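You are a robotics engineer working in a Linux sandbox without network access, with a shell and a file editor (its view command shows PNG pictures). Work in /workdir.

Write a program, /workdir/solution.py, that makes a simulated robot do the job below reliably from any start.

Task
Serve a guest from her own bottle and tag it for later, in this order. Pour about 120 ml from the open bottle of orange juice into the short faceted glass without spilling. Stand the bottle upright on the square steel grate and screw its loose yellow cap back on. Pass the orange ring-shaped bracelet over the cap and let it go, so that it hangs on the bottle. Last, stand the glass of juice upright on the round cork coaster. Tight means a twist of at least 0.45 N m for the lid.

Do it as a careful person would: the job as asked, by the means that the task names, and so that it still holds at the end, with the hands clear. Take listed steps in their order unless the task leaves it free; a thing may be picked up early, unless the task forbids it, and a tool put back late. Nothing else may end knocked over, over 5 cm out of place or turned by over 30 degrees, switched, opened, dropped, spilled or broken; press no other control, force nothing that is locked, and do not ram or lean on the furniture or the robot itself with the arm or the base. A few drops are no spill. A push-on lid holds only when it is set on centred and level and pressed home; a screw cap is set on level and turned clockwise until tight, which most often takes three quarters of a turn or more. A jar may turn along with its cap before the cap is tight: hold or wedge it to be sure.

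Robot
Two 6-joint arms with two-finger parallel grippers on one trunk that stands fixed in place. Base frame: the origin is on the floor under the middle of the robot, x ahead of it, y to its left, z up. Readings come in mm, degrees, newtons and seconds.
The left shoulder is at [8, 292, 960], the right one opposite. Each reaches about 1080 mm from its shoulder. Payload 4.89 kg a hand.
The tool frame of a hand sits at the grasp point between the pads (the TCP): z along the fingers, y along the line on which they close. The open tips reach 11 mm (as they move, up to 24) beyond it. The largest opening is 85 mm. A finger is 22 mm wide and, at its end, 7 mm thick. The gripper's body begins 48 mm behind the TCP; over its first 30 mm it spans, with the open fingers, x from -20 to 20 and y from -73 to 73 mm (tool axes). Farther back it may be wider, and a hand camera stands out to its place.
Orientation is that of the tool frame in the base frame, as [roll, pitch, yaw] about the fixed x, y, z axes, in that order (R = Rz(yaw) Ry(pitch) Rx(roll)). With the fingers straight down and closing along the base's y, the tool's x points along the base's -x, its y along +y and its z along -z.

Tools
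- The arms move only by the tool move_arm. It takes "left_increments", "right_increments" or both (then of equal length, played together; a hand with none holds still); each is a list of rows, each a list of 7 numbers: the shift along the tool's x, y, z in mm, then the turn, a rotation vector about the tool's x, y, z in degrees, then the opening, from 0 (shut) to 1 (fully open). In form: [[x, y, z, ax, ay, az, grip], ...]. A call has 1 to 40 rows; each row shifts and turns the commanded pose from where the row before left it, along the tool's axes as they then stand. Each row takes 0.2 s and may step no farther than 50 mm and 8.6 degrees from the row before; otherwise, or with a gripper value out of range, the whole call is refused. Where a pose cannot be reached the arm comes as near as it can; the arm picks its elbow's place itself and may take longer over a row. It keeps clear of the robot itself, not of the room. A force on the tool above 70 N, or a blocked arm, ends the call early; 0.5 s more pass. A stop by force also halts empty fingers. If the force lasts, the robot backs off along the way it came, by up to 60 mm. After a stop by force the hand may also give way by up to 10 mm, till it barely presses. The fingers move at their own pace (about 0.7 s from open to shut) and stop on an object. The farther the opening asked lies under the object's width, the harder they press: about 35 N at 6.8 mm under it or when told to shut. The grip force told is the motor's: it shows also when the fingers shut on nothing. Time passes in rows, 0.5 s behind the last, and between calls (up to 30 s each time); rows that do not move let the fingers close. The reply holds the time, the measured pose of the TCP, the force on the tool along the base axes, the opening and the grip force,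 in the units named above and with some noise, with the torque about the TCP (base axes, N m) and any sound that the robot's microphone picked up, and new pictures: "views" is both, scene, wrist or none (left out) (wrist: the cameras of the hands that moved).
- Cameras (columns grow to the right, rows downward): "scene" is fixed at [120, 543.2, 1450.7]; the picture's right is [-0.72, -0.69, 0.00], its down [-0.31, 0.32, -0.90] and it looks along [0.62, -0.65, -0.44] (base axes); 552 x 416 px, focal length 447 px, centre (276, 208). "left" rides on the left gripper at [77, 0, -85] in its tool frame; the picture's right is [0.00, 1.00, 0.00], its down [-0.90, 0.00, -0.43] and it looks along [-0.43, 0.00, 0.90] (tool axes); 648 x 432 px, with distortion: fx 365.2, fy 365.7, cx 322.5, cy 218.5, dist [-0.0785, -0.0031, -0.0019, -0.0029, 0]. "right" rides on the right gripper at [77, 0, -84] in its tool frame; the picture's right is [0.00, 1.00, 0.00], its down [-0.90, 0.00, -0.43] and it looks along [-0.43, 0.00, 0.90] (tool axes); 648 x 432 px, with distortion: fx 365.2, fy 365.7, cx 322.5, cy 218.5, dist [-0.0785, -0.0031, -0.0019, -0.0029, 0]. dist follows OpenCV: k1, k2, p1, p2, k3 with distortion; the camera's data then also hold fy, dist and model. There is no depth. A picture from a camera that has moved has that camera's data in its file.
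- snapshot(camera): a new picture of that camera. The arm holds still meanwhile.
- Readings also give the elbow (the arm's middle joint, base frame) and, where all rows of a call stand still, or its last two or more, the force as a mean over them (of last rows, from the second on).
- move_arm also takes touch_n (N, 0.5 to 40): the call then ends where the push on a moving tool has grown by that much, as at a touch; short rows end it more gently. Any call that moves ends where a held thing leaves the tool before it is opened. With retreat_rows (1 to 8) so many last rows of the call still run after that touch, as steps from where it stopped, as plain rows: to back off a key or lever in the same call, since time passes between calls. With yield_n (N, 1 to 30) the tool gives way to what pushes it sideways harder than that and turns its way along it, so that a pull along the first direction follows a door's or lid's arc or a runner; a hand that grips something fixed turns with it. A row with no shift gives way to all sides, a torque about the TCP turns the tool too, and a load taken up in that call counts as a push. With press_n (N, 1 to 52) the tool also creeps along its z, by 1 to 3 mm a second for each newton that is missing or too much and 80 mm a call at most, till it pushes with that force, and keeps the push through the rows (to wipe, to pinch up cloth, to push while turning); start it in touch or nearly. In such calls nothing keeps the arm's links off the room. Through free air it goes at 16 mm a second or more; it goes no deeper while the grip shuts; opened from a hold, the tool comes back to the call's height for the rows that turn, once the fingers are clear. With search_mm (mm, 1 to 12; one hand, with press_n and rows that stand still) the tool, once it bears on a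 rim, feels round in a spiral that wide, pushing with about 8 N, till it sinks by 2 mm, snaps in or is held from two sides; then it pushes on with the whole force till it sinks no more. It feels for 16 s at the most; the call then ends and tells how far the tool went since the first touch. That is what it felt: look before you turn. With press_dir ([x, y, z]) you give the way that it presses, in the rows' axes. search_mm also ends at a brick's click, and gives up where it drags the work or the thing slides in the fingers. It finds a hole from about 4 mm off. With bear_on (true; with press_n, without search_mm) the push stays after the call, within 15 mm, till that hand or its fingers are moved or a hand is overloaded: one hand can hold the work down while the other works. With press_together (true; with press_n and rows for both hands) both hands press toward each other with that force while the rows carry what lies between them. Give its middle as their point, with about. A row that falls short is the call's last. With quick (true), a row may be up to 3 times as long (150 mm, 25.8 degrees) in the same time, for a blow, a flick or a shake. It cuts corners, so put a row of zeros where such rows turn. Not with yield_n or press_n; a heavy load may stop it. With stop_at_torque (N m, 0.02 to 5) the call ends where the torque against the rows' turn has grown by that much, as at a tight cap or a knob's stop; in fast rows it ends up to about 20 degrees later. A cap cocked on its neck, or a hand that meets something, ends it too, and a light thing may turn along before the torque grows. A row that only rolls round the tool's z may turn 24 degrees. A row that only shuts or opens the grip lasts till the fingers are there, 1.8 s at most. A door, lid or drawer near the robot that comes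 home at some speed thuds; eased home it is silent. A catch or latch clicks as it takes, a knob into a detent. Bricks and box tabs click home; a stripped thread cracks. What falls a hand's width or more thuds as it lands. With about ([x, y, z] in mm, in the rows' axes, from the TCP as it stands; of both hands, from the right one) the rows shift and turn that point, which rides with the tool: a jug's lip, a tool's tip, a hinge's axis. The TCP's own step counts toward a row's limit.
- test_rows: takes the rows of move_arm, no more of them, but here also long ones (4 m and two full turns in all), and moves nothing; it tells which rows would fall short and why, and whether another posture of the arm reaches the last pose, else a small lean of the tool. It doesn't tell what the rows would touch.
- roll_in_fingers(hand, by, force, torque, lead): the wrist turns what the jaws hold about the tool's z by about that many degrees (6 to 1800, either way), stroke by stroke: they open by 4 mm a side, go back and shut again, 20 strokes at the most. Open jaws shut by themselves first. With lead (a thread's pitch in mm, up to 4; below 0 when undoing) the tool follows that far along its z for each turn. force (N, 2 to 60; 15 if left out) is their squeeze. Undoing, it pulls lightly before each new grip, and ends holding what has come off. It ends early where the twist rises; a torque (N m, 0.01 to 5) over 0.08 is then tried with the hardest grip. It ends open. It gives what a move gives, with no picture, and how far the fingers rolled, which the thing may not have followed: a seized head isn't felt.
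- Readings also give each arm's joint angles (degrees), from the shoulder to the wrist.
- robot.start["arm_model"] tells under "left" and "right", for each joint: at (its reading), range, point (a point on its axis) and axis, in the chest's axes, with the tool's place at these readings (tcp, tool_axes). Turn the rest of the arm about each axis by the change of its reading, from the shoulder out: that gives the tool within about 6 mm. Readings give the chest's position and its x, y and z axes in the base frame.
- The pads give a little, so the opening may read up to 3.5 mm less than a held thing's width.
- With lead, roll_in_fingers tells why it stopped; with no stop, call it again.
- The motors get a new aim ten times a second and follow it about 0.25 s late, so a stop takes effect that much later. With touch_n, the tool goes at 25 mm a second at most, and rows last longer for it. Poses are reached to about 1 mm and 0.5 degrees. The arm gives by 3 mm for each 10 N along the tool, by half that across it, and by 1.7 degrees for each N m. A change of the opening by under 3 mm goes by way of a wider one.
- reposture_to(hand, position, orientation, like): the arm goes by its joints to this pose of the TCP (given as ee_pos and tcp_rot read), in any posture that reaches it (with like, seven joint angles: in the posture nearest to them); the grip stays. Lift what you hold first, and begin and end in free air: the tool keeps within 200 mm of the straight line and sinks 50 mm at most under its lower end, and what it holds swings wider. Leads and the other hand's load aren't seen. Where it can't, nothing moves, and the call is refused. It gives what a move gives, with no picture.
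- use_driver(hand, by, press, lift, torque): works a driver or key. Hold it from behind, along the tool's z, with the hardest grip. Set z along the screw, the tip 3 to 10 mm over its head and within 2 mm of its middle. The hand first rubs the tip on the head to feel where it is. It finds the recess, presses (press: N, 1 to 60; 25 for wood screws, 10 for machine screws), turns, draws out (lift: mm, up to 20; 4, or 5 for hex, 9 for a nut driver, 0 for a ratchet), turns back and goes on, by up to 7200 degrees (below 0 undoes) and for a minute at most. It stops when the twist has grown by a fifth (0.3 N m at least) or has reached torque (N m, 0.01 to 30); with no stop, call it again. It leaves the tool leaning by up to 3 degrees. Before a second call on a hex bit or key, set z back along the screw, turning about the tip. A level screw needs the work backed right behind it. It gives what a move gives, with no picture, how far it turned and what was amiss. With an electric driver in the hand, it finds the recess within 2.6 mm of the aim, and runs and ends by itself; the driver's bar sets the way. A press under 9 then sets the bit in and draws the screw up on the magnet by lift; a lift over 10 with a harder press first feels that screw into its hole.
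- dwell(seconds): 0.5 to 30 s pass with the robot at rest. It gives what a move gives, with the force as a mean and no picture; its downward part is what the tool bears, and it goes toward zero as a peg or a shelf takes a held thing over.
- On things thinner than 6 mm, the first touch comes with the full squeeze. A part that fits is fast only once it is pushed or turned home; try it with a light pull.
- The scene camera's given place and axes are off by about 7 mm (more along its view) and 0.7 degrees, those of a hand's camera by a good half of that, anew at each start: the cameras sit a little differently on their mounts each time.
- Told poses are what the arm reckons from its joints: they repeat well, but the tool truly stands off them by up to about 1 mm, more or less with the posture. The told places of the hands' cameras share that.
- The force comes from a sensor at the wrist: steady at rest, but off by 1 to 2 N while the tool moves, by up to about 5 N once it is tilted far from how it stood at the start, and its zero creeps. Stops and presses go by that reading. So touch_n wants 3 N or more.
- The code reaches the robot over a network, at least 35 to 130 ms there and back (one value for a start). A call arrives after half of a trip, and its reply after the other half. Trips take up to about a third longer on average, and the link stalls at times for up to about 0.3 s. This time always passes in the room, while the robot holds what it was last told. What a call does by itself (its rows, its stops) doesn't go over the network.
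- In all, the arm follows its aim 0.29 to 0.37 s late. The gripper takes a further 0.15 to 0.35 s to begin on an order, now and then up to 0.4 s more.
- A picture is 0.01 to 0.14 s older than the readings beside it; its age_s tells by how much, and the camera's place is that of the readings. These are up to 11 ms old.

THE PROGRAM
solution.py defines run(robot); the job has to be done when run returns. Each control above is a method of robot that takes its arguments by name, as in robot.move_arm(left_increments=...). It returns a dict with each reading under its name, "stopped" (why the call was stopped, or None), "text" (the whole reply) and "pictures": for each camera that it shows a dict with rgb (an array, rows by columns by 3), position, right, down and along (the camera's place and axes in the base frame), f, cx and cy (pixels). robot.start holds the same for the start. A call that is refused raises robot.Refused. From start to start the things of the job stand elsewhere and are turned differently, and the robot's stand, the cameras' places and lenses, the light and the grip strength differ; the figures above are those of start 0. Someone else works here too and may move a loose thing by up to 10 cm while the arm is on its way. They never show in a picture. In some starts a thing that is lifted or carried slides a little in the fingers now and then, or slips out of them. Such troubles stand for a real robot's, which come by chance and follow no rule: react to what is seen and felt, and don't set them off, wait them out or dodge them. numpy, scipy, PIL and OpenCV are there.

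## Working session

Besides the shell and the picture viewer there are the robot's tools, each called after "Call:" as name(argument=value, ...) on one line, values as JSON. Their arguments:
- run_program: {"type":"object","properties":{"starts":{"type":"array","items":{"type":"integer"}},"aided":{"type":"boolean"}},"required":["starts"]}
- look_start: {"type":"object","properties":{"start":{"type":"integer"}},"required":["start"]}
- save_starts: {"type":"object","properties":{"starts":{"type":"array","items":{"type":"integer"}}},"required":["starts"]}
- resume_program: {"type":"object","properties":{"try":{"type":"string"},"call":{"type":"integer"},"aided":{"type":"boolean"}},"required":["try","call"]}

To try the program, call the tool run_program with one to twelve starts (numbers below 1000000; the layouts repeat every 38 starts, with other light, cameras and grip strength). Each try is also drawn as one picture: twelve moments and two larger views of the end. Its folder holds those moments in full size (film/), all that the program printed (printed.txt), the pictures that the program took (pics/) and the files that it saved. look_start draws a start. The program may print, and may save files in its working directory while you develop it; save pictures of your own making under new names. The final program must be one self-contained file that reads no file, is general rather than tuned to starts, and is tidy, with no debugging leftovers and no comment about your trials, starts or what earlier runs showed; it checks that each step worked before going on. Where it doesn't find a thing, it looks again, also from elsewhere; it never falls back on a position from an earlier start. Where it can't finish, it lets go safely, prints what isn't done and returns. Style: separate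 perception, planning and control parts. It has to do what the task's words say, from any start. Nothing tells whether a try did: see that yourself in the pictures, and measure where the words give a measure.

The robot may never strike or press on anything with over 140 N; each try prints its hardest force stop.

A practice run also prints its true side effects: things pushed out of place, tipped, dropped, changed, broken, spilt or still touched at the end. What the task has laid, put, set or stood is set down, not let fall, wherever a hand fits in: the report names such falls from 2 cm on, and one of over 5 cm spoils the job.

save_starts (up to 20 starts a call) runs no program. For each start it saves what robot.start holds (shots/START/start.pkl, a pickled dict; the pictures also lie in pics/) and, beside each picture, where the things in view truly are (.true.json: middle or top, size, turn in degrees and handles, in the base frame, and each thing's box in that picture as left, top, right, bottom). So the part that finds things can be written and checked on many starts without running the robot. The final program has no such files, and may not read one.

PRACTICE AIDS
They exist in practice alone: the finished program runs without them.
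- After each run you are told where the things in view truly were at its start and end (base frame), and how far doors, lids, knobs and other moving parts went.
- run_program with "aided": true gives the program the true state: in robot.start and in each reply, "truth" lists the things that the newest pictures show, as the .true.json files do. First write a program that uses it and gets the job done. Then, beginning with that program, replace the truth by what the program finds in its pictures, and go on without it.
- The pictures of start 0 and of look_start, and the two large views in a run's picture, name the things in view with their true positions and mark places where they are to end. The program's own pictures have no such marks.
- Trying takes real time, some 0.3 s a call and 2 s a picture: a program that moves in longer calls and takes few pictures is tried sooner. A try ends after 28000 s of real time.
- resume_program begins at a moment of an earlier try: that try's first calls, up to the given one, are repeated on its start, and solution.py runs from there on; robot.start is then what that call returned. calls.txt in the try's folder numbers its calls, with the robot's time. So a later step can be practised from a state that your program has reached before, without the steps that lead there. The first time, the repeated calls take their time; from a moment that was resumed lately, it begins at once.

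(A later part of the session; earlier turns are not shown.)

```bash
cd /workdir; cat src/b_see_things.py
```

```text
# ---- how the things look ----

GLASS_FLOOR = 10.0                  # height of the bottom inside the glass
LABEL_TOP = 132.0
BOTTLE_ORDER = 1.42                 # how square the bottle is; see surface()


def surface(places, angles, radii, heights, order=2.0):
    """Points on upright bodies (N x 4: foot and yaw) where their walls face the given angles.

    Their section is a circle, or with an order under 2 a square with rounded corners.
    """
    if order == 2.0:
        outward = direction(angles)
    else:
        facing = direction(angles - places[:, 3:])
        powers = np.abs(facing) ** (order - 1)
        local = np.sign(facing) * powers / dot(powers, np.abs(facing))[..., None] ** (1 - 1 / order)
        outward = local[..., :1] * direction(places[:, 3:]) + local[..., 1:2] * direction(places[:, 3:] + 90)
    return places[:, None, :3] + np.asarray(radii)[..., None] * outward + np.asarray(heights)[..., None] * UP


def arc(eye, places, radius, height, first, last, count, order=2.0):
    """Level arcs, counter-clockwise; the angles count from the side that faces the camera."""
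    angles = bearing(eye - places[:, :3])[:, None] + np.linspace(first, last, count)
    return surface(places, angles, radius, height, order)


def silhouette(eye, places, profile, count, order=2.0):
    """The outline of upright bodies with a profile of (radius, height), counter-clockwise as seen.

    It comes in two parts: down the left flank, round the foot and up the right; and round the top.
    """
    radii, heights = np.array(profile, float).T
    to_eye = eye - places[:, :3]
    lean = radii + np.gradient(radii, heights) * (to_eye[:, 2:] - heights)
    flank = np.degrees(np.arccos(np.clip(lean / np.hypot(to_eye[:, :1], to_eye[:, 1:2]), -0.99, 0.99)))
    sweep, facing = np.linspace(-1, 1, count + 2), bearing(to_eye)[:, None]
    rings = [*range(len(radii))[::-1], *[0] * count, *range(len(radii))]
    lower = facing + np.hstack([-flank[:, ::-1], flank[:, :1] * sweep[1:-1], flank])
    upper = facing + 180 + (180 - flank[:, -1:]) * sweep
    return [surface(places, lower, radii[rings], heights[rings], order),
            surface(places, upper, radii[-1], heights[-1], order)]


def inner_radius(height):
    """Of the glass, at a height over its foot."""
    return np.interp(height, (GLASS_FLOOR, 56, 62, 90), (26.8, 33.7, 38.5, 39.3))


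def juice_volume(level):
    heights = np.linspace(GLASS_FLOOR, max(level, GLASS_FLOOR), 50)
    return math.pi * np.mean(inner_radius(heights) ** 2) * (heights[-1] - GLASS_FLOOR) / 1000


def juice_curves(eye, places, level):
    return silhouette(eye, places, [(inner_radius(z), z) for z in np.linspace(GLASS_FLOOR, level, 6)], 12)


def glass_curves(eye, places):
    cone = [(28.3 + 0.15 * z, z) for z in range(1, 56, 9)]
    rim = [arc(eye, places, 40.5, 89.5, 75, 285, 15), arc(eye, places, 40.5, 89.5, -75, 75, 11)]
    return silhouette(eye, places, cone, 10)[:1] + rim


def bottle_curves(eye, places):
    body = [(36.0, 3)] + [(37.2, z) for z in range(15, 130, 14)]
    label_top = arc(eye, places, 37.2, LABEL_TOP, -75, 75, 16, BOTTLE_ORDER)
    return silhouette(eye, places, body, 13, BOTTLE_ORDER)[:1] + [label_top]


def coaster_curves(eye, places):
    return silhouette(eye, places, [(RADIUS["coaster"], 0.5), (RADIUS["coaster"], HEIGHT["coaster"])], 12)


def cap_curves(eye, places):
    side = silhouette(eye, places, [(20.1, 0.4), (20.1, 13.3)], 16)[0]
    return [side, arc(eye, places, 19.1, 15.0, 110, 250, 15), arc(eye, places, 19.6, 14.4, -60, 60, 9)]


def ring_curves(eye, places):
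    hole = [arc(eye, places, 29.0, 13.5, -55, 55, 7), arc(eye, places, 29.0, 0.5, 125, 235, 7)]
    return silhouette(eye, places, [(32.0, 0.5), (32.0, 13.5)], 12) + hole


def grate_curves(eye, places):
    """Lines along its bars."""
    poses, span = frame(places[:, :3], places[:, 3]), np.linspace(-GRATE_SIDE / 2, GRATE_SIDE / 2, 9)
    return [transform(poses, np.array([(x, 0.93 * y, HEIGHT["grate"]) for x in span])) for y in span[::2]]


# How a thing is known in a picture: the curves that its edges run along; arcs (radius, height,
# half their angle) on which it is warm in colour and beside it; the step of the search; the
# yaws that look different; the finest blur that its edges are matched at; the least score.
Look = namedtuple("Look", "curves warm cold step yaws finest least")
LOOKS = {
    "bottle": Look(bottle_curves, (38, 9, 50), (62, 0, 60), 8.0, (0, 30, 60), 0.0, 0.3),
    "grate": Look(grate_curves, None, None, 22.0, range(0, 180, 20), 6.0, 0.3),
    "coaster": Look(coaster_curves, (36, 6, 160), (66, 0, 160), 8.0, (0,), 0.0, 0.3),
    "cap": Look(cap_curves, (11, 15, 160), (36, 7, 160), 6.0, (0,), 0.0, 0.3),
    "ring": Look(ring_curves, (30.5, 7, 160), (12, 7, 160), 6.0, (0,), 0.0, 0.3),
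    "glass": Look(glass_curves, None, None, 6.0, (0,), 0.0, 0.17),
}


def served_look(juice):
    """The look of the glass with so many ml in it: that of the juice."""
    levels = np.arange(GLASS_FLOOR, HEIGHT["glass"])
    level = np.interp(juice, [juice_volume(z) for z in levels], levels)
    return Look(lambda eye, places: juice_curves(eye, places, level),
                (26, (GLASS_FLOOR + level) / 2, 50), (55, 0, 90), 6.0, (0,), 0.0, 0.45)


def wheel_look(name):
    """The look of the cap or the bracelet when it stands on its edge, with its axis along the yaw."""
    radius, half = WIDTH[name] / 2, HEIGHT[name] / 2

    def curves(eye, places):
        facing = np.where(dot(eye - places[:, :3], direction(places[:, 3])) > 0, 90.0, -90.0)
        poses = frame(places[:, :3] + radius * UP, places[:, 3]) @ spin((0, 1, 0), facing)
        eyes = transform(np.linalg.inv(poses), eye[None])[:, 0]
        return [transform(poses, part) for part in silhouette(eyes, 0 * places, [(radius, -half), (radius, half)], 14)]

    return Look(curves, (4, 1.9 * radius, 160), (2 * radius, radius, 160), 6.0, range(0, 180, 30), 0.0, 0.45)


def match(look, view, places, blur):
    """How well a view shows a thing at each of the places, with edges blurred by so many mm; NaN if it can't tell."""
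    scores = np.full(len(places), np.nan)
    inside = view.shows(places[:, :3] + 20 * UP, -60)
    if not inside.any():
        return scores
    places = places[inside]
    blur = round(2 * max(blur, look.finest) / np.median(view.pixel_size(places[:, :3]))) / 2
    scores[inside] = view.alignment(look.curves(view.eye, places), blur)
    if look.warm:
        warm, cold = (seen_mean(view.sample(warmth, arc(view.eye, places, radius, height, -half, half, 7)), 0.2)
                      for radius, height, half in (look.warm, look.cold))
        scores[inside] *= np.clip(np.nan_to_num(warm - cold, nan=0.05) / 0.08, 0, 1)
    return scores


def joint_match(look, views, places, blur):
    """The mean match of the views that can tell, counting for less the fewer of them there are."""
    scores = np.array([match(look, view, places, blur) for view in views])
    return np.nansum(scores, 0) / (np.isfinite(scores).sum(0) + 1) * (2 if len(views) == 1 else 1)


def refine(look, views, place):
    """The nearest place at which the views agree best with a thing's look, and its score."""
    turns = len(look.yaws) > 1

    def places(parameters):
        x, y, yaw = parameters.T if turns else (*parameters.T, 0 * parameters[:, 0])
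        return np.column_stack([x, y, np.full(len(x), place.foot[2]), yaw])

    start = [*place.foot[:2], place.yaw][:2 + turns]
    best, score = climb(lambda parameters, blur: joint_match(look, views, places(parameters), blur),
                        start, (0.7, 0.7, 2.0)[:len(start)], (3.0, 1.5, 0.7, 0.3))
    return Place(np.array([*best[:2], place.foot[2]]), best[2] if turns else place.yaw), score


def search(look, views, low, high, height=TABLE, taken=()):
    """The best place of a thing between two corners of the floor plan, and its score.

    It stays out of the circles (middle, radius) that are taken.
    """
    def is_free(spots):
        return np.all([np.linalg.norm(spots[..., :2] - middle[:2], axis=-1) > radius for middle, radius in taken], 0)

    xs, ys = (np.arange(a, b + look.step, look.step) for a, b in zip(low, high))
    places = np.array(np.meshgrid(xs, ys, [height], look.yaws)).reshape(4, -1).T
    scores, found = joint_match(look, views, places, look.step / 2) * is_free(places), []
    for _ in range(3):
        best = places[scores.argmax()]
        place, score = refine(look, views, Place(best[:3], best[3]))
        found.append((place, score if is_free(place.foot) else 0.0))
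        scores[np.linalg.norm(places[:, :2] - best[:2], axis=1) < 25] = -np.inf
    return max(found, key=lambda candidate: candidate[1])


def locate(look, view, known, reach):
    """Where one view shows a thing that is at its known place or within reach of it; or None."""
    stayed = refine(look, [view], known)
    moved = search(look, [view], known.foot[:2] - reach, known.foot[:2] + reach, known.foot[2])
    place, score = moved if moved[1] > 1.1 * stayed[1] else stayed
    return place if score >= look.least else None


def find_wheel(name, view, foot):
    """Where a steep view shows the cap or the bracelet standing on its edge, near a point; None if it doesn't."""
    (wheel, standing), (_, lying) = (search(look, [view], foot[:2] - 60, foot[:2] + 60, foot[2])
                                     for look in (wheel_look(name), LOOKS[name]))
    return wheel if standing > max(wheel_look(name).least, 1.15 * lying) else None


def looks_the_same(before, after, name, foot):
    """Whether two views from one pose show the same round a flat thing, as far as both of them see it."""
    points = foot + np.insert(grid((2.0, 2.0), int(0.45 * RADIUS[name]) + 4), 2, HEIGHT[name], axis=1)
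    a, b = (view.sample(fine_detail, points) for view in (before, after))
    seen = np.isfinite(a + b)
    return seen.mean() < 0.15 or np.corrcoef(a[seen], b[seen])[0, 1] > 0.45


def chip_yaw(views, foot):
    """The side of the bracelet on which its black chip sits."""
    angles, dark = np.arange(0.0, 360.0, 5.0), []
    for view in views:
        points = foot + 33 * direction(angles[:, None] + (-10, -5, 0, 5, 10)) + 11 * UP
        light = view.sample(red_light, points).mean(1)
        if np.isfinite(light).any():
            dark.append((np.nanmedian(light) - light) / view.pixel_size(foot))
    return angles[np.nansum(dark, 0).argmax()] if dark else 0.0


def level_places(spots, height):
    return np.column_stack([spots, np.tile((height, 0.0), (len(spots), 1))])


def find_collar(view, foot):
    """Where the yellow collar under the thread shows the bottle's foot to be; None if it isn't near there."""
    def score(spots, scale):
        places = level_places(spots, foot[2])
        lower, upper = (view.contrast(warmth, arc(view.eye, places, radius, height, -95, 95, 25), 1.5 + scale)
                        for radius, height in ((20.4, 214.5), (18.7, 219.0)))
        lower, upper = (np.maximum(seen_mean(np.clip(edge, -0.25, 0.25)), 0) for edge in (lower, -upper))
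        return np.sqrt(lower * upper)

    best, value = climb(score, foot[:2], (1.0, 1.0), (0.7, 0.15), 14)
    return np.append(best, foot[2]) if value > 0.06 else None


def trial_places(view, thing, offsets):
    """The camera in a held thing's own frame, and the thing's places there if it is off by each of the offsets."""
    return transform(np.linalg.inv(thing), view.eye[None])[0], np.insert(offsets, 3, 0.0, axis=1)


def offset_in_hand(name, view, thing, axis, span):
    """How far, within a span along one of its own axes, a held thing is seen to be from its supposed pose."""
    steps = np.arange(*span, 0.2)
    eye, places = trial_places(view, thing, steps[:, None] * axis)
    if name == "bottle":
        label_top = transform(thing, arc(eye, places, 37.2, LABEL_TOP, -12, 12, 21, BOTTLE_ORDER))
        scores = seen_mean(np.clip(view.contrast(redness, label_top, 3.0), -0.1, 0.1)) / 0.1
    else:
        scores = view.alignment([transform(thing, part) for part in LOOKS[name].curves(eye, places)], 1.0)
    scores = np.nan_to_num(scores)
    return np.average(steps, weights=np.maximum(scores - 0.9 * scores.max(), 1e-9)), scores.max()


def label_slide(view, bottle):
    """How far down the held bottle's white label begins, and whether it is in the picture at all."""
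    slides = np.arange(8.0, -40.0, -0.5)
    eye, places = trial_places(view, bottle, slides[:, None] * UP)
    rows = transform(bottle, arc(eye, places, 37.2, LABEL_TOP, -10, 10, 21, BOTTLE_ORDER))
    colour = view.sample(redness, rows, 1.5)
    seen = np.isfinite(colour).mean(1) > 0.3
    if seen.sum() < 8:
        return 0.0, False
    slides, colour = slides[seen], np.nanquantile(colour[seen], 0.8, axis=1)
    ahead = np.array([colour[i:i + 8].max() for i in range(len(colour) - 2)])
    white = ahead.min()
    if white > 0.12 or colour[:ahead.argmin() + 1].max() < white + 0.07:
        return slides[-1], False
    return slides[np.argmax(ahead < white + 0.05)], True


def slide_in_hand(name, view, thing):
    """How far a held thing is seen to have slid along its upright, and whether it still sits well enough."""
    slide, sits_well = 0.0, True
    if name == "bottle":
        slide, sits_well = label_slide(view, thing)
    elif name != "glass":
        slide, score = offset_in_hand(name, view, thing, UP, (-12, 4))
        slide, sits_well = slide * (score > 0.3), score > 0.3 or name == "ring"
    across_view = slide * np.cross(thing[:3, 2], unit(view.tool[:3, 3] - view.eye))
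    return slide if np.linalg.norm(across_view) > 2.0 else 0.0, sits_well


def is_upside_down(view, cap):
    """Whether the cap, at that pose if it were upright, shows its hollow side in place of its evenly lit top."""
    spots = grid((1.0, 1.0), 16)
    spots = spots[np.linalg.norm(spots, axis=1) < 16.5]
    light = view.sample(red_light, transform(cap, np.insert(spots, 2, HEIGHT["cap"], axis=1)), 1.0)
    (x, y), light = spots[np.isfinite(light)].T, light[np.isfinite(light)]
    shading = np.column_stack([x ** 0, x, y, x * x, x * y, y * y])
    return np.std(light - shading @ np.linalg.lstsq(shading, light, rcond=None)[0]) > 0.085


def lies_on_bottle(name, view, foot):
    """Whether a view from above shows the cap on the neck, or the bracelet round it."""
    if name == "cap":
        place, score = refine(LOOKS[name], [view], Place(foot + SEAT[name] * UP, 0.0))
        return score > 0.45 and gap(place.foot, foot) < 6

    def hoops(heights):
        places = level_places(foot[None, :2], foot[2])
        arcs = np.vstack([arc(view.eye, places, 30.5, height, -80, 80, 17) for height in heights])
        return np.median(np.nan_to_num(view.sample(redness, arcs)).max(0))

    return hoops(range(176, 212, 2)) > max(hoops((140, 145, 150)), 0.2) + 0.06


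def shows_cork(view, foot):
    """Whether the near rim of the coaster is to be seen there, in front of the glass that stands on it."""
    places = level_places(foot[None, :2], foot[2])
    on, beside = (view.sample(warmth, arc(view.eye, places, radius, height, -80, 80, 33), 1.0)
                  for radius, height in ((42.0, HEIGHT["coaster"]), (64.0, 0.0)))
    return seen_mean(np.where(np.isfinite(on + beside), on - beside > 0.08, np.nan))[0] > 0.7


def juice_in_glass(view, foot):
    """How many ml a view from the side shows in the glass."""
    def outline_contrast(places, level, reach):
        lower, top = (view.contrast(warmth, part, reach) for part in juice_curves(view.eye, places, level))
        return seen_mean(np.clip(lower, -0.3, 0.3)), seen_mean(np.clip(top[:, 2:-2], -0.3, 0.3))

    def best_level(place, levels, reach):
        scores = np.nan_to_num([sum(outline_contrast(place, level, reach))[0] for level in levels])
        return levels[scores.argmax()], scores.max()

    place = level_places(foot[None, :2], foot[2])
    level, score = best_level(place, np.arange(GLASS_FLOOR + 1, 88.0, 1.0), 4.0)
    if score < 0.15:
        return 0.0
    best, _ = climb(lambda spots, scale: outline_contrast(level_places(spots, foot[2]), level, 1 + 2 * scale)[0],
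                    foot[:2], (1.0, 1.0), (1.0, 0.3))
    levels = np.arange(max(level - 5, GLASS_FLOOR + 0.2), level + 5, 0.25)
    return juice_volume(best_level(level_places(best[None], foot[2]), levels, 1.5)[0])


def solid_of(name, pose):
    """Points whose hull encloses a thing."""
    if name == "grate":
        corners = np.array(list(itertools.product((-1, 1), (-1, 1), (0, 1))))
        return transform(pose, corners * [GRATE_SIDE / 2 + 4, GRATE_SIDE / 2 + 4, HEIGHT[name]])
    rings = [(45, 0), (45, 160), (24, 238)] if name == "bottle" else [(RADIUS[name] + 3, z) for z in (0, HEIGHT[name])]
    return transform(pose, np.vstack([radius * direction(np.arange(0.0, 360, 20)) + z * UP for radius, z in rings]))
```

```bash
cd /workdir; cat src/e_control.py src/g_job.py
```

```text
# ======================================================================================
# Control
# ======================================================================================

# The most that one row moves (mm, degrees), and whether moves start and end softly.
Pace = namedtuple("Pace", "shift turn soft")
BRISK = Pace(44.0, 8.0, False)
STEADY = Pace(24.0, 5.0, True)
GENTLE = Pace(12.0, 3.0, True)
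PROBE = Pace(5.0, 2.0, False)
CREEP = Pace(1.6, 1.0, False)
ROWS_PER_CALL = 40
ATTEMPTS = 5


class Arms:
    """Moves the two arms along given poses and keeps their latest readings."""

    def __init__(self, robot):
        self.robot, self.readings = robot, robot.start
        self.models = {side: ArmModel(robot.start, side) for side in SIDES}
        self.command = {side: FULL_OPENING for side in SIDES}
        self.load = {side: None for side in SIDES}

    def _call(self, control, **arguments):
        try:
            self.readings = getattr(self.robot, control)(**arguments)
        except self.robot.Refused as refusal:
            raise Trouble(f"{control} was refused: {refusal}") from refusal
        return self.readings["stopped"]

    def pose(self, side):
        pose = shift(self.readings[side + "_ee_pos"])
        pose[:3, :3] = Rotation.from_euler("xyz", self.readings[side + "_tcp_rot"], degrees=True).as_matrix()
        return pose

    def width(self, side):
        return self.readings[side + "_grip_width"]

    def force(self, side):
        return np.array(self.readings.get(side + "_mean force", self.readings[side + "_ft_force"]))

    def twist(self, side, point):
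        """The torque on the tool about the upright through a point, in N m."""
        lever = (self.pose(side)[:3, 3] - point) / 1000
        return self.readings[side + "_torque"][2] + np.cross(lever, self.force(side))[2]

    def is_shut(self, side):
        return self.command[side] == 0

    def is_mobile(self, side):
        """Whether a hand is free to move: it is not shut on a thing that stands."""
        return bool(self.load[side]) or not self.is_shut(side)

    def swing(self, side):
        return self.readings[side + "_joint angles"][0]

    def roll(self, side):
        return self.readings[side + "_joint angles"][6]

    def stance(self, side):
        flipped = self.readings[side + "_joint angles"][5] < 0
        return Stance(side, flipped, self.width(side), self.load[side])

    def wait(self, seconds):
        self._call("dwell", seconds=seconds)

    def picture(self, side):
        return self.robot.snapshot(camera=side)["pictures"][side]

    def send(self, side, poses, **options):
        """One call that steps through the poses; tells why it stopped early, if it did."""
        rows, now = [], self.pose(side)
        for pose in poses:
            step = now[:3, :3].T @ (pose[:3, 3] - now[:3, 3])
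            rows.append([*step.tolist(), *turn_between(now, pose).tolist(), self.command[side] / FULL_OPENING])
            now = pose
        return self._call("move_arm", **{side + "_increments": rows}, **options)

    def follow(self, side, path, pace, **options):
        """Goes along a path of poses at a pace; tells why it stopped early, if it did."""
        path = [self.pose(side), *path]
        spans = [max(np.linalg.norm(b[:3, 3] - a[:3, 3]) / pace.shift,
                     np.linalg.norm(turn_between(a, b)) / pace.turn, 1e-6) for a, b in zip(path, path[1:])]
        clock = np.concatenate([[0.0], np.cumsum(spans)])
        calls = math.ceil(clock[-1] / (ROWS_PER_CALL - 5))
        count = math.ceil(clock[-1] / calls) + (4 if pace.soft else 0)
        row = np.arange(count) + 0.5
        speed = np.minimum(1, np.minimum(row, count - row) / 4) if pace.soft else np.ones(count)
        for call in range(calls):
            marks = np.interp((call + np.cumsum(speed) / speed.sum()) * clock[-1] / calls, clock, range(len(path)))
            legs = np.minimum(marks.astype(int), len(path) - 2)
            poses = [between(path[i], path[i + 1], [mark - i])[0] for i, mark in zip(legs, marks)]
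            stopped = self.send(side, poses, **options)
            if stopped:
                return stopped
            self._make_good(side, poses[-1], 3.0)
        return None

    def _make_good(self, side, goal, tolerance):
        """Takes up what is left between the tool and its goal."""
        now = self.pose(side)
        off, turned = np.linalg.norm(goal[:3, 3] - now[:3, 3]), np.linalg.norm(turn_between(now, goal))
        if off > 20 or turned > 6:
            raise Trouble(f"the {side} arm fell short by {off:.0f} mm and {turned:.0f} degrees")
        if off > tolerance or turned > tolerance * 0.6:
            self.send(side, between(now, goal, (0.5, 1.0)))

    @staticmethod
    def _mishap(side, stopped):
        return (Trouble if "left the tool" in stopped else Bump)(f"the {side} arm was {stopped}")

    def move(self, side, path, pace, tolerance=3.0):
        """Goes along a path that should be free, to within the tolerance."""
        stopped = self.follow(side, path, pace)
        if stopped:
            raise self._mishap(side, stopped)
        self._make_good(side, path[-1], tolerance)

    def feel(self, side, goal, newtons, pace=CREEP):
        """Creeps toward the goal until the tool meets something; tells whether it did."""
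        stopped = self.follow(side, [goal], pace, touch_n=newtons)
        if stopped and "as much as was asked" not in stopped:
            raise self._mishap(side, stopped)
        return stopped is not None

    def screw(self, side, point, degrees, until=None):
        """Turns clockwise about the upright through a point; tells whether the twist stopped it.

        With a twist to go on `until`, it presses down as well, to follow the thread.
        """
        tool, count = self.pose(side), math.ceil(degrees / 5.0)
        up, about = tool[:3, :3].T @ UP, tool[:3, :3].T @ (point - tool[:3, 3])
        row = [0.0, 0.0, 0.0, *(-up * degrees / count).tolist(), self.command[side] / FULL_OPENING]
        options = dict(press_n=8.0, press_dir=(-up).tolist(), stop_at_torque=until) if until else {}
        return bool(self._call("move_arm", **{side + "_increments": [row] * count}, about=about.tolist(), **options))

    def grip(self, side, opening):
        self.command[side] = float(np.clip(opening, 0.0, FULL_OPENING))
        self.send(side, [self.pose(side)])
        return self.width(side)

    def reposture(self, side, pose, flipped):
        joints = self.models[side].solve(pose[None], flipped)[0][0].tolist()
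        angles = Rotation.from_matrix(pose[:3, :3]).as_euler("xyz", degrees=True)
        for _ in range(ATTEMPTS):
            with contextlib.suppress(Trouble):
                self._call("reposture_to", hand=side, position=pose[:3, 3].tolist(), orientation=angles.tolist(),
                           like=joints[:2] + [0.0] + joints[2:])
            if self.stance(side).flipped == flipped:
                return
        raise Trouble(f"the {side} wrist did not change its posture")



# ======================================================================================
# The job
# ======================================================================================

PORTION = 120.0
TIGHT = 0.62                        # the twist that the cap is turned to, in N m
JUST_TIGHT = 0.5                    # enough if the fingers slip on the cap before that
THREAD_DEPTH = 2.8                  # how far the cap sinks as it is screwed on
PECKS = 9
SETBACKS = 10


class Job:
    """The steps of the job, in their order, and what has been achieved."""

    def __init__(self, robot):
        self.bench = Bench(robot)
        self.arms = self.bench.arms
        self.achieved = set()

    def open_steps(self):
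        steps = (("find the things", self.survey, "surveyed" in self.achieved),
                 ("pour the juice", self.pour, "poured" in self.achieved),
                 ("stand the bottle on the grate", self.stand_bottle, self.stands_on("bottle", "grate")),
                 ("set the cap on", self.set_cap_on, "cap" in self.achieved),
                 ("screw the cap tight", self.tighten_cap, "tight" in self.achieved),
                 ("hang the bracelet on the bottle", self.hang_bracelet, "ring" in self.achieved),
                 ("stand the glass on the coaster", self.serve_glass, self.stands_on("glass", "coaster")))
        return [(words, step) for words, step, done in steps if not done]

    def stands_on(self, name, base):
        places = self.bench.places
        return {name, base} <= places.keys() - self.bench.lost and gap(places[name].foot, places[base].foot) < 20

    def survey(self):
        self.bench.survey()
        self.achieved.add("surveyed")

    # ---- pouring ----

    def pour(self):
        """Takes the bottle and pours the portion while the other hand watches the glass."""
        bench, arms = self.bench, self.arms
        bench.make_way(lambda room: plan_pour(room).cost, ("glass", "bottle"))
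        side = bench.take("bottle", lambda room: plan_pour(room).grasp)
        watcher = other(side)
        bench.set_posture(watcher, True)
        for _ in range(ATTEMPTS):
            plan = plan_tipping(bench.room(), side, bench.held_grip(side))
            if not np.isfinite(plan.cost):
                raise Trouble("the bottle cannot be tipped over the glass")
            upright = pouring_frames(bench.places["glass"].foot, plan.heading, plan.sense, [0]) @ arms.load[side].tool
            if bench.confirm(watcher, "glass", 40.0, clear_of=upright):
                bench.travel(side, upright[0])
                bench.check_hold(side)
                bench.travel(watcher, plan.watch)
                if bench.spot(watcher, "glass") < 15:
                    return self.tip(side, plan)
        raise Trouble("the glass does not stay in one place")

    def tip(self, side, plan):
        """Tips the bottle by what the other hand's camera sees in the glass, and rights it again."""
        bench, arms = self.bench, self.arms
        glass, tilt = bench.places["glass"].foot, 0.0

        def tip_to(goal, pace):
            nonlocal tilt
            tilts = np.linspace(tilt, goal, 2 + int(abs(goal - tilt) / 4))[1:]
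            arms.move(side, pouring_frames(glass, plan.heading, plan.sense, tilts) @ arms.load[side].tool, pace)
            tilt = goal

        def measure():
            bench.juice = juice_in_glass(bench.view(other(side)), glass)
            return arms.readings["time"], tilt, bench.juice

        def fill():
            history = [measure()]
            while (step := pouring_step(history, PORTION)) is not None:
                if tilt + step > STEEPEST_TILT or len(history) > 80:
                    raise Trouble("the juice does not arrive in the glass")
                if len(history) % 4 == 1:
                    bench.check_hold(side)
                tip_to(tilt + step, BRISK)
                history.append(measure())

        try:
            tip_to(60.0, STEADY)
            for round_ in range(ATTEMPTS):
                fill()
                last = tilt
                tip_to(last - 12, BRISK)
                arms.wait(3.0)
                if measure()[2] > PORTION - 10 - 2 * round_:
                    self.achieved.add("poured")
                    print(f"The glass holds about {bench.juice:.0f} ml.")
                    return
                tip_to(last - 0.5, STEADY)
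            raise Trouble("the glass does not fill")
        finally:
            tip_to(0.0, STEADY)

    def stand_bottle(self):
        """Sets the bottle on the grate, turned so that a hand can hold it while the cap is tightened."""
        bench = self.bench
        side = bench.take("bottle", lambda room: plan_move(room, "bottle", top_of(room, "grate")))
        bench.put_on(side, "grate", tightening_costs(bench.room()))

    # ---- capping and tagging ----

    def fetch(self, name):
        """Brings the cap or the bracelet over the bottle's neck; gives the hand and its heading."""
        bench = self.bench
        bench.make_way(lambda room: plan_fetching(room, name).cost, (name,))
        side = bench.take(name, lambda room: plan_fetching(room, name))
        if name == "cap" and is_upside_down(bench.latest[side], bench.held_pose(side)):
            side = bench.turn_cap_over(side)
        lowering = plan_lowering(bench.room(), side, name, bench.held_grip(side))
        if not np.isfinite(lowering.cost):
            raise Trouble(f"the {name} cannot be brought over the bottle")
        seat, tool = frame(seat_of(bench.room(), name), lowering.heading), self.arms.load[side].tool
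        bench.travel(side, seat @ shift(peeking_offset(name, tool)) @ tool)
        return side, lowering.heading

    def leave_on_bottle(self, side, name):
        """Lets go of the cap or the bracelet and looks whether it stays on the bottle."""
        bench, foot = self.bench, self.bench.places["bottle"].foot
        bench.release(side)
        if not lies_on_bottle(name, bench.view(side), foot):
            bench.note_fall(name, frame(foot, 0.0))
            raise Trouble(f"the {name} is not to be seen on the bottle")
        self.achieved.add(name)

    def centre_on_neck(self, view):
        """Takes the open bottle's place from its collar in a view from above."""
        bottle = self.bench.places["bottle"]
        foot = find_collar(view, bottle.foot)
        if foot is None:
            self.bench.lost.add("bottle")
            raise Trouble("the neck is not where it was")
        self.bench.places["bottle"] = bottle._replace(foot=foot)

    def centre_on_cap(self, view, height):
        """Takes the capped bottle's place from its cap, at that height over the seat."""
        bottle = self.bench.places["bottle"]
        cap, score = refine(LOOKS["cap"], [view], Place(seat_of(self.bench.room(), "cap") + height * UP, 0.0))
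        if score < LOOKS["cap"].least or gap(cap.foot, bottle.foot) > 12:
            self.bench.lost.add("bottle")
            raise Trouble("the cap is not to be seen on the bottle")
        self.bench.places["bottle"] = bottle._replace(foot=np.append(cap.foot[:2], bottle.foot[2]))

    def set_cap_on(self):
        """Lowers the cap over the neck, trying a little to one side whenever it catches on the rim."""
        bench, arms = self.bench, self.arms
        side, heading = self.fetch("cap")

        def seat():
            return frame(seat_of(bench.room(), "cap"), heading)

        def over_seat(spot, height):
            return seat() @ shift((*spot, height)) @ arms.load[side].tool

        self.centre_on_neck(bench.check_hold(side))
        arms.move(side, [over_seat(peeking_offset("cap", arms.load[side].tool)[:2], 15.0)], GENTLE)
        self.centre_on_neck(bench.check_hold(side))
        misses = []
        while len(misses) < PECKS:
            spot = next_peck(misses)
            arms.move(side, [over_seat(spot, 13.0)], PROBE)
            if not arms.feel(side, over_seat(spot, -7.0), 3.0):
                raise Trouble("the cap did not meet the neck")
            *spot, height = (np.linalg.inv(seat()) @ bench.held_pose(side))[:3, 3]
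            if height < 3.5:
                return self.leave_on_bottle(side, "cap")
            misses.append(spot)
        arms.move(side, [over_seat((0, 0), 40.0)], GENTLE)
        raise Trouble("the cap does not go on")

    def tighten_cap(self):
        """One hand holds the bottle while the other turns the cap."""
        bench, arms = self.bench, self.arms
        bench.make_way(lambda room: plan_tightening(room).cost, ("glass", "ring"))
        holder = plan_tightening(bench.room()).side
        if holder is None:
            raise Trouble("there is no room to hold the bottle and turn its cap")
        side = other(holder)
        bench.set_posture(side, False)
        _, hold = bench.seize("bottle", lambda room: plan_holding(room, holder)
                              if self.stands_on("bottle", "grate") else NO_GRASP)
        bottle = arms.pose(holder) @ np.linalg.inv(hold)
        bench.places["bottle"] = Place(ground_under(bench.room(), bottle[:3, 3]), bearing(bottle[:3, 0]))
        screw = plan_turning(bench.room(side), side)
        if not np.isfinite(screw.cost):
            raise Trouble("there is no room to turn the cap")

        def over_seat(height):
            return frame(seat_of(bench.room(), "cap") + height * UP, screw.first) @ screw.grip.tool

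        arms.command[side] = screw.grip.opening
        bench.travel(side, over_seat(35.0))
        self.centre_on_cap(bench.view(side, seat_of(bench.room(), "cap")), 0.0)
        if arms.feel(side, over_seat(0.0), 8.0, PROBE):
            raise Trouble("the fingers met the cap")
        twist = self.turn_cap(screw)
        self.achieved.add("tight")
        print(f"The cap is tightened with {twist:.2f} N m.")
        arms.grip(side, screw.grip.opening)
        bench.back_off(side, "cap", screw.grip.tool)
        arms.grip(holder, FULL_OPENING)
        bench.back_off(holder, "bottle", hold)
        self.centre_on_cap(bench.view(side, seat_of(bench.room(), "cap")), -THREAD_DEPTH)

    def turn_cap(self, screw):
        """Turns the cap clockwise, stroke by stroke, until it is tight; gives the twist that it took.

        It goes briskly while the cap runs free, then in small steps.
        """
        arms, side, tool = self.arms, screw.side, screw.grip.tool
        seat, twists = seat_of(self.bench.room(), "cap"), []

        def cap():
            return arms.pose(side) @ np.linalg.inv(tool)

        for _ in range(math.ceil(800 / (screw.first - screw.last))):
            idle = arms.twist(side, seat)
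            arms.grip(side, 0.0)
            for _ in range(60):
                if not self.bench.grips(side, "cap") or cap()[2, 3] < seat[2] - THREAD_DEPTH - 5:
                    raise Trouble("the cap is not between the fingers")
                if not 5 < (left := (bearing(cap()[:3, 0]) - screw.last) % 360) < 340:
                    break
                if not twists or len(twists) > 4 and max(twists[-3:]) < 0.12:
                    twists = [0.0] if arms.screw(side, cap()[:3, 3], min(left, 190.0), until=0.2) else []
                    continue
                arms.screw(side, cap()[:3, 3], 4.0)
                twists.append(arms.twist(side, seat) - idle)
                if twists[-1] > TIGHT or len(twists) > 5 and min(twists[-5:]) > JUST_TIGHT:
                    return twists[-1]
            arms.grip(side, WIDTH["cap"] + 12)
            foot = np.append(seat[:2], cap()[2, 3])
            arms.move(side, frame(foot, np.linspace(screw.last, screw.first, 12)) @ tool, BRISK, 1.0)
        raise Trouble("the cap does not get tight")

    def hang_bracelet(self):
        """Lowers the bracelet over the cap until it meets the bottle's shoulder, and lets it go."""
        bench, arms = self.bench, self.arms
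        side, heading = self.fetch("ring")

        def over_seat(height):
            return frame(seat_of(bench.room(), "ring") + height * UP, heading) @ arms.load[side].tool

        self.centre_on_cap(bench.check_hold(side), -THREAD_DEPTH)
        arms.move(side, [over_seat(HEIGHT["bottle"] - SEAT["ring"] + 10)], GENTLE, 1.0)
        if not arms.feel(side, over_seat(15.0), 4.0, PROBE):
            arms.feel(side, over_seat(0.0), 3.0)
        if bench.held_pose(side)[2, 3] > seat_of(bench.room(), "ring")[2] + 30:
            arms.move(side, [over_seat(80.0)], GENTLE)
            bench.lost.add("bottle")
            raise Trouble("the bracelet caught on the cap")
        self.leave_on_bottle(side, "ring")

    def serve_glass(self):
        def plan(room):
            return plan_move(room, "glass", top_of(room, "coaster"))

        bench = self.bench
        bench.make_way(lambda room: plan(room).cost, ("glass",))
        side = bench.take("glass", plan)
        bench.put_on(side, "coaster")
        if not shows_cork(bench.latest[side], bench.places["coaster"].foot):
            bench.find(side, "coaster")

    # ---- all in all ----

    def work(self):
        """Takes the first open step again and again, recovering from setbacks."""
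        setbacks, shaken = [], False
        for _ in range(40):
            if not self.open_steps() or len(setbacks) > SETBACKS:
                return
            try:
                if shaken:
                    self.achieved |= self.bench.recover()
                shaken = False
                self.open_steps()[0][1]()
            except Exception as trouble:
                print(f"Setback: {trouble}.")
                if isinstance(trouble, Bump) or str(trouble) in setbacks:
                    self.bench.doubt_vessels()
                setbacks, shaken = setbacks + [str(trouble)], True

    def leave(self):
        """Sets down what is still held and takes the hands away."""
        for side in SIDES:
            for action in (self.bench.free_hands, lambda: self.arms.load[side] and self.bench.put_aside(side),
                           lambda: self.bench.park(side)):
                try:
                    action()
                except Exception as trouble:
                    print(f"While letting go: {trouble}.")


def run(robot):
    job = Job(robot)
    job.work()
    job.leave()
    for words, _ in job.open_steps():
        print(f"Not done: {words}.")
```

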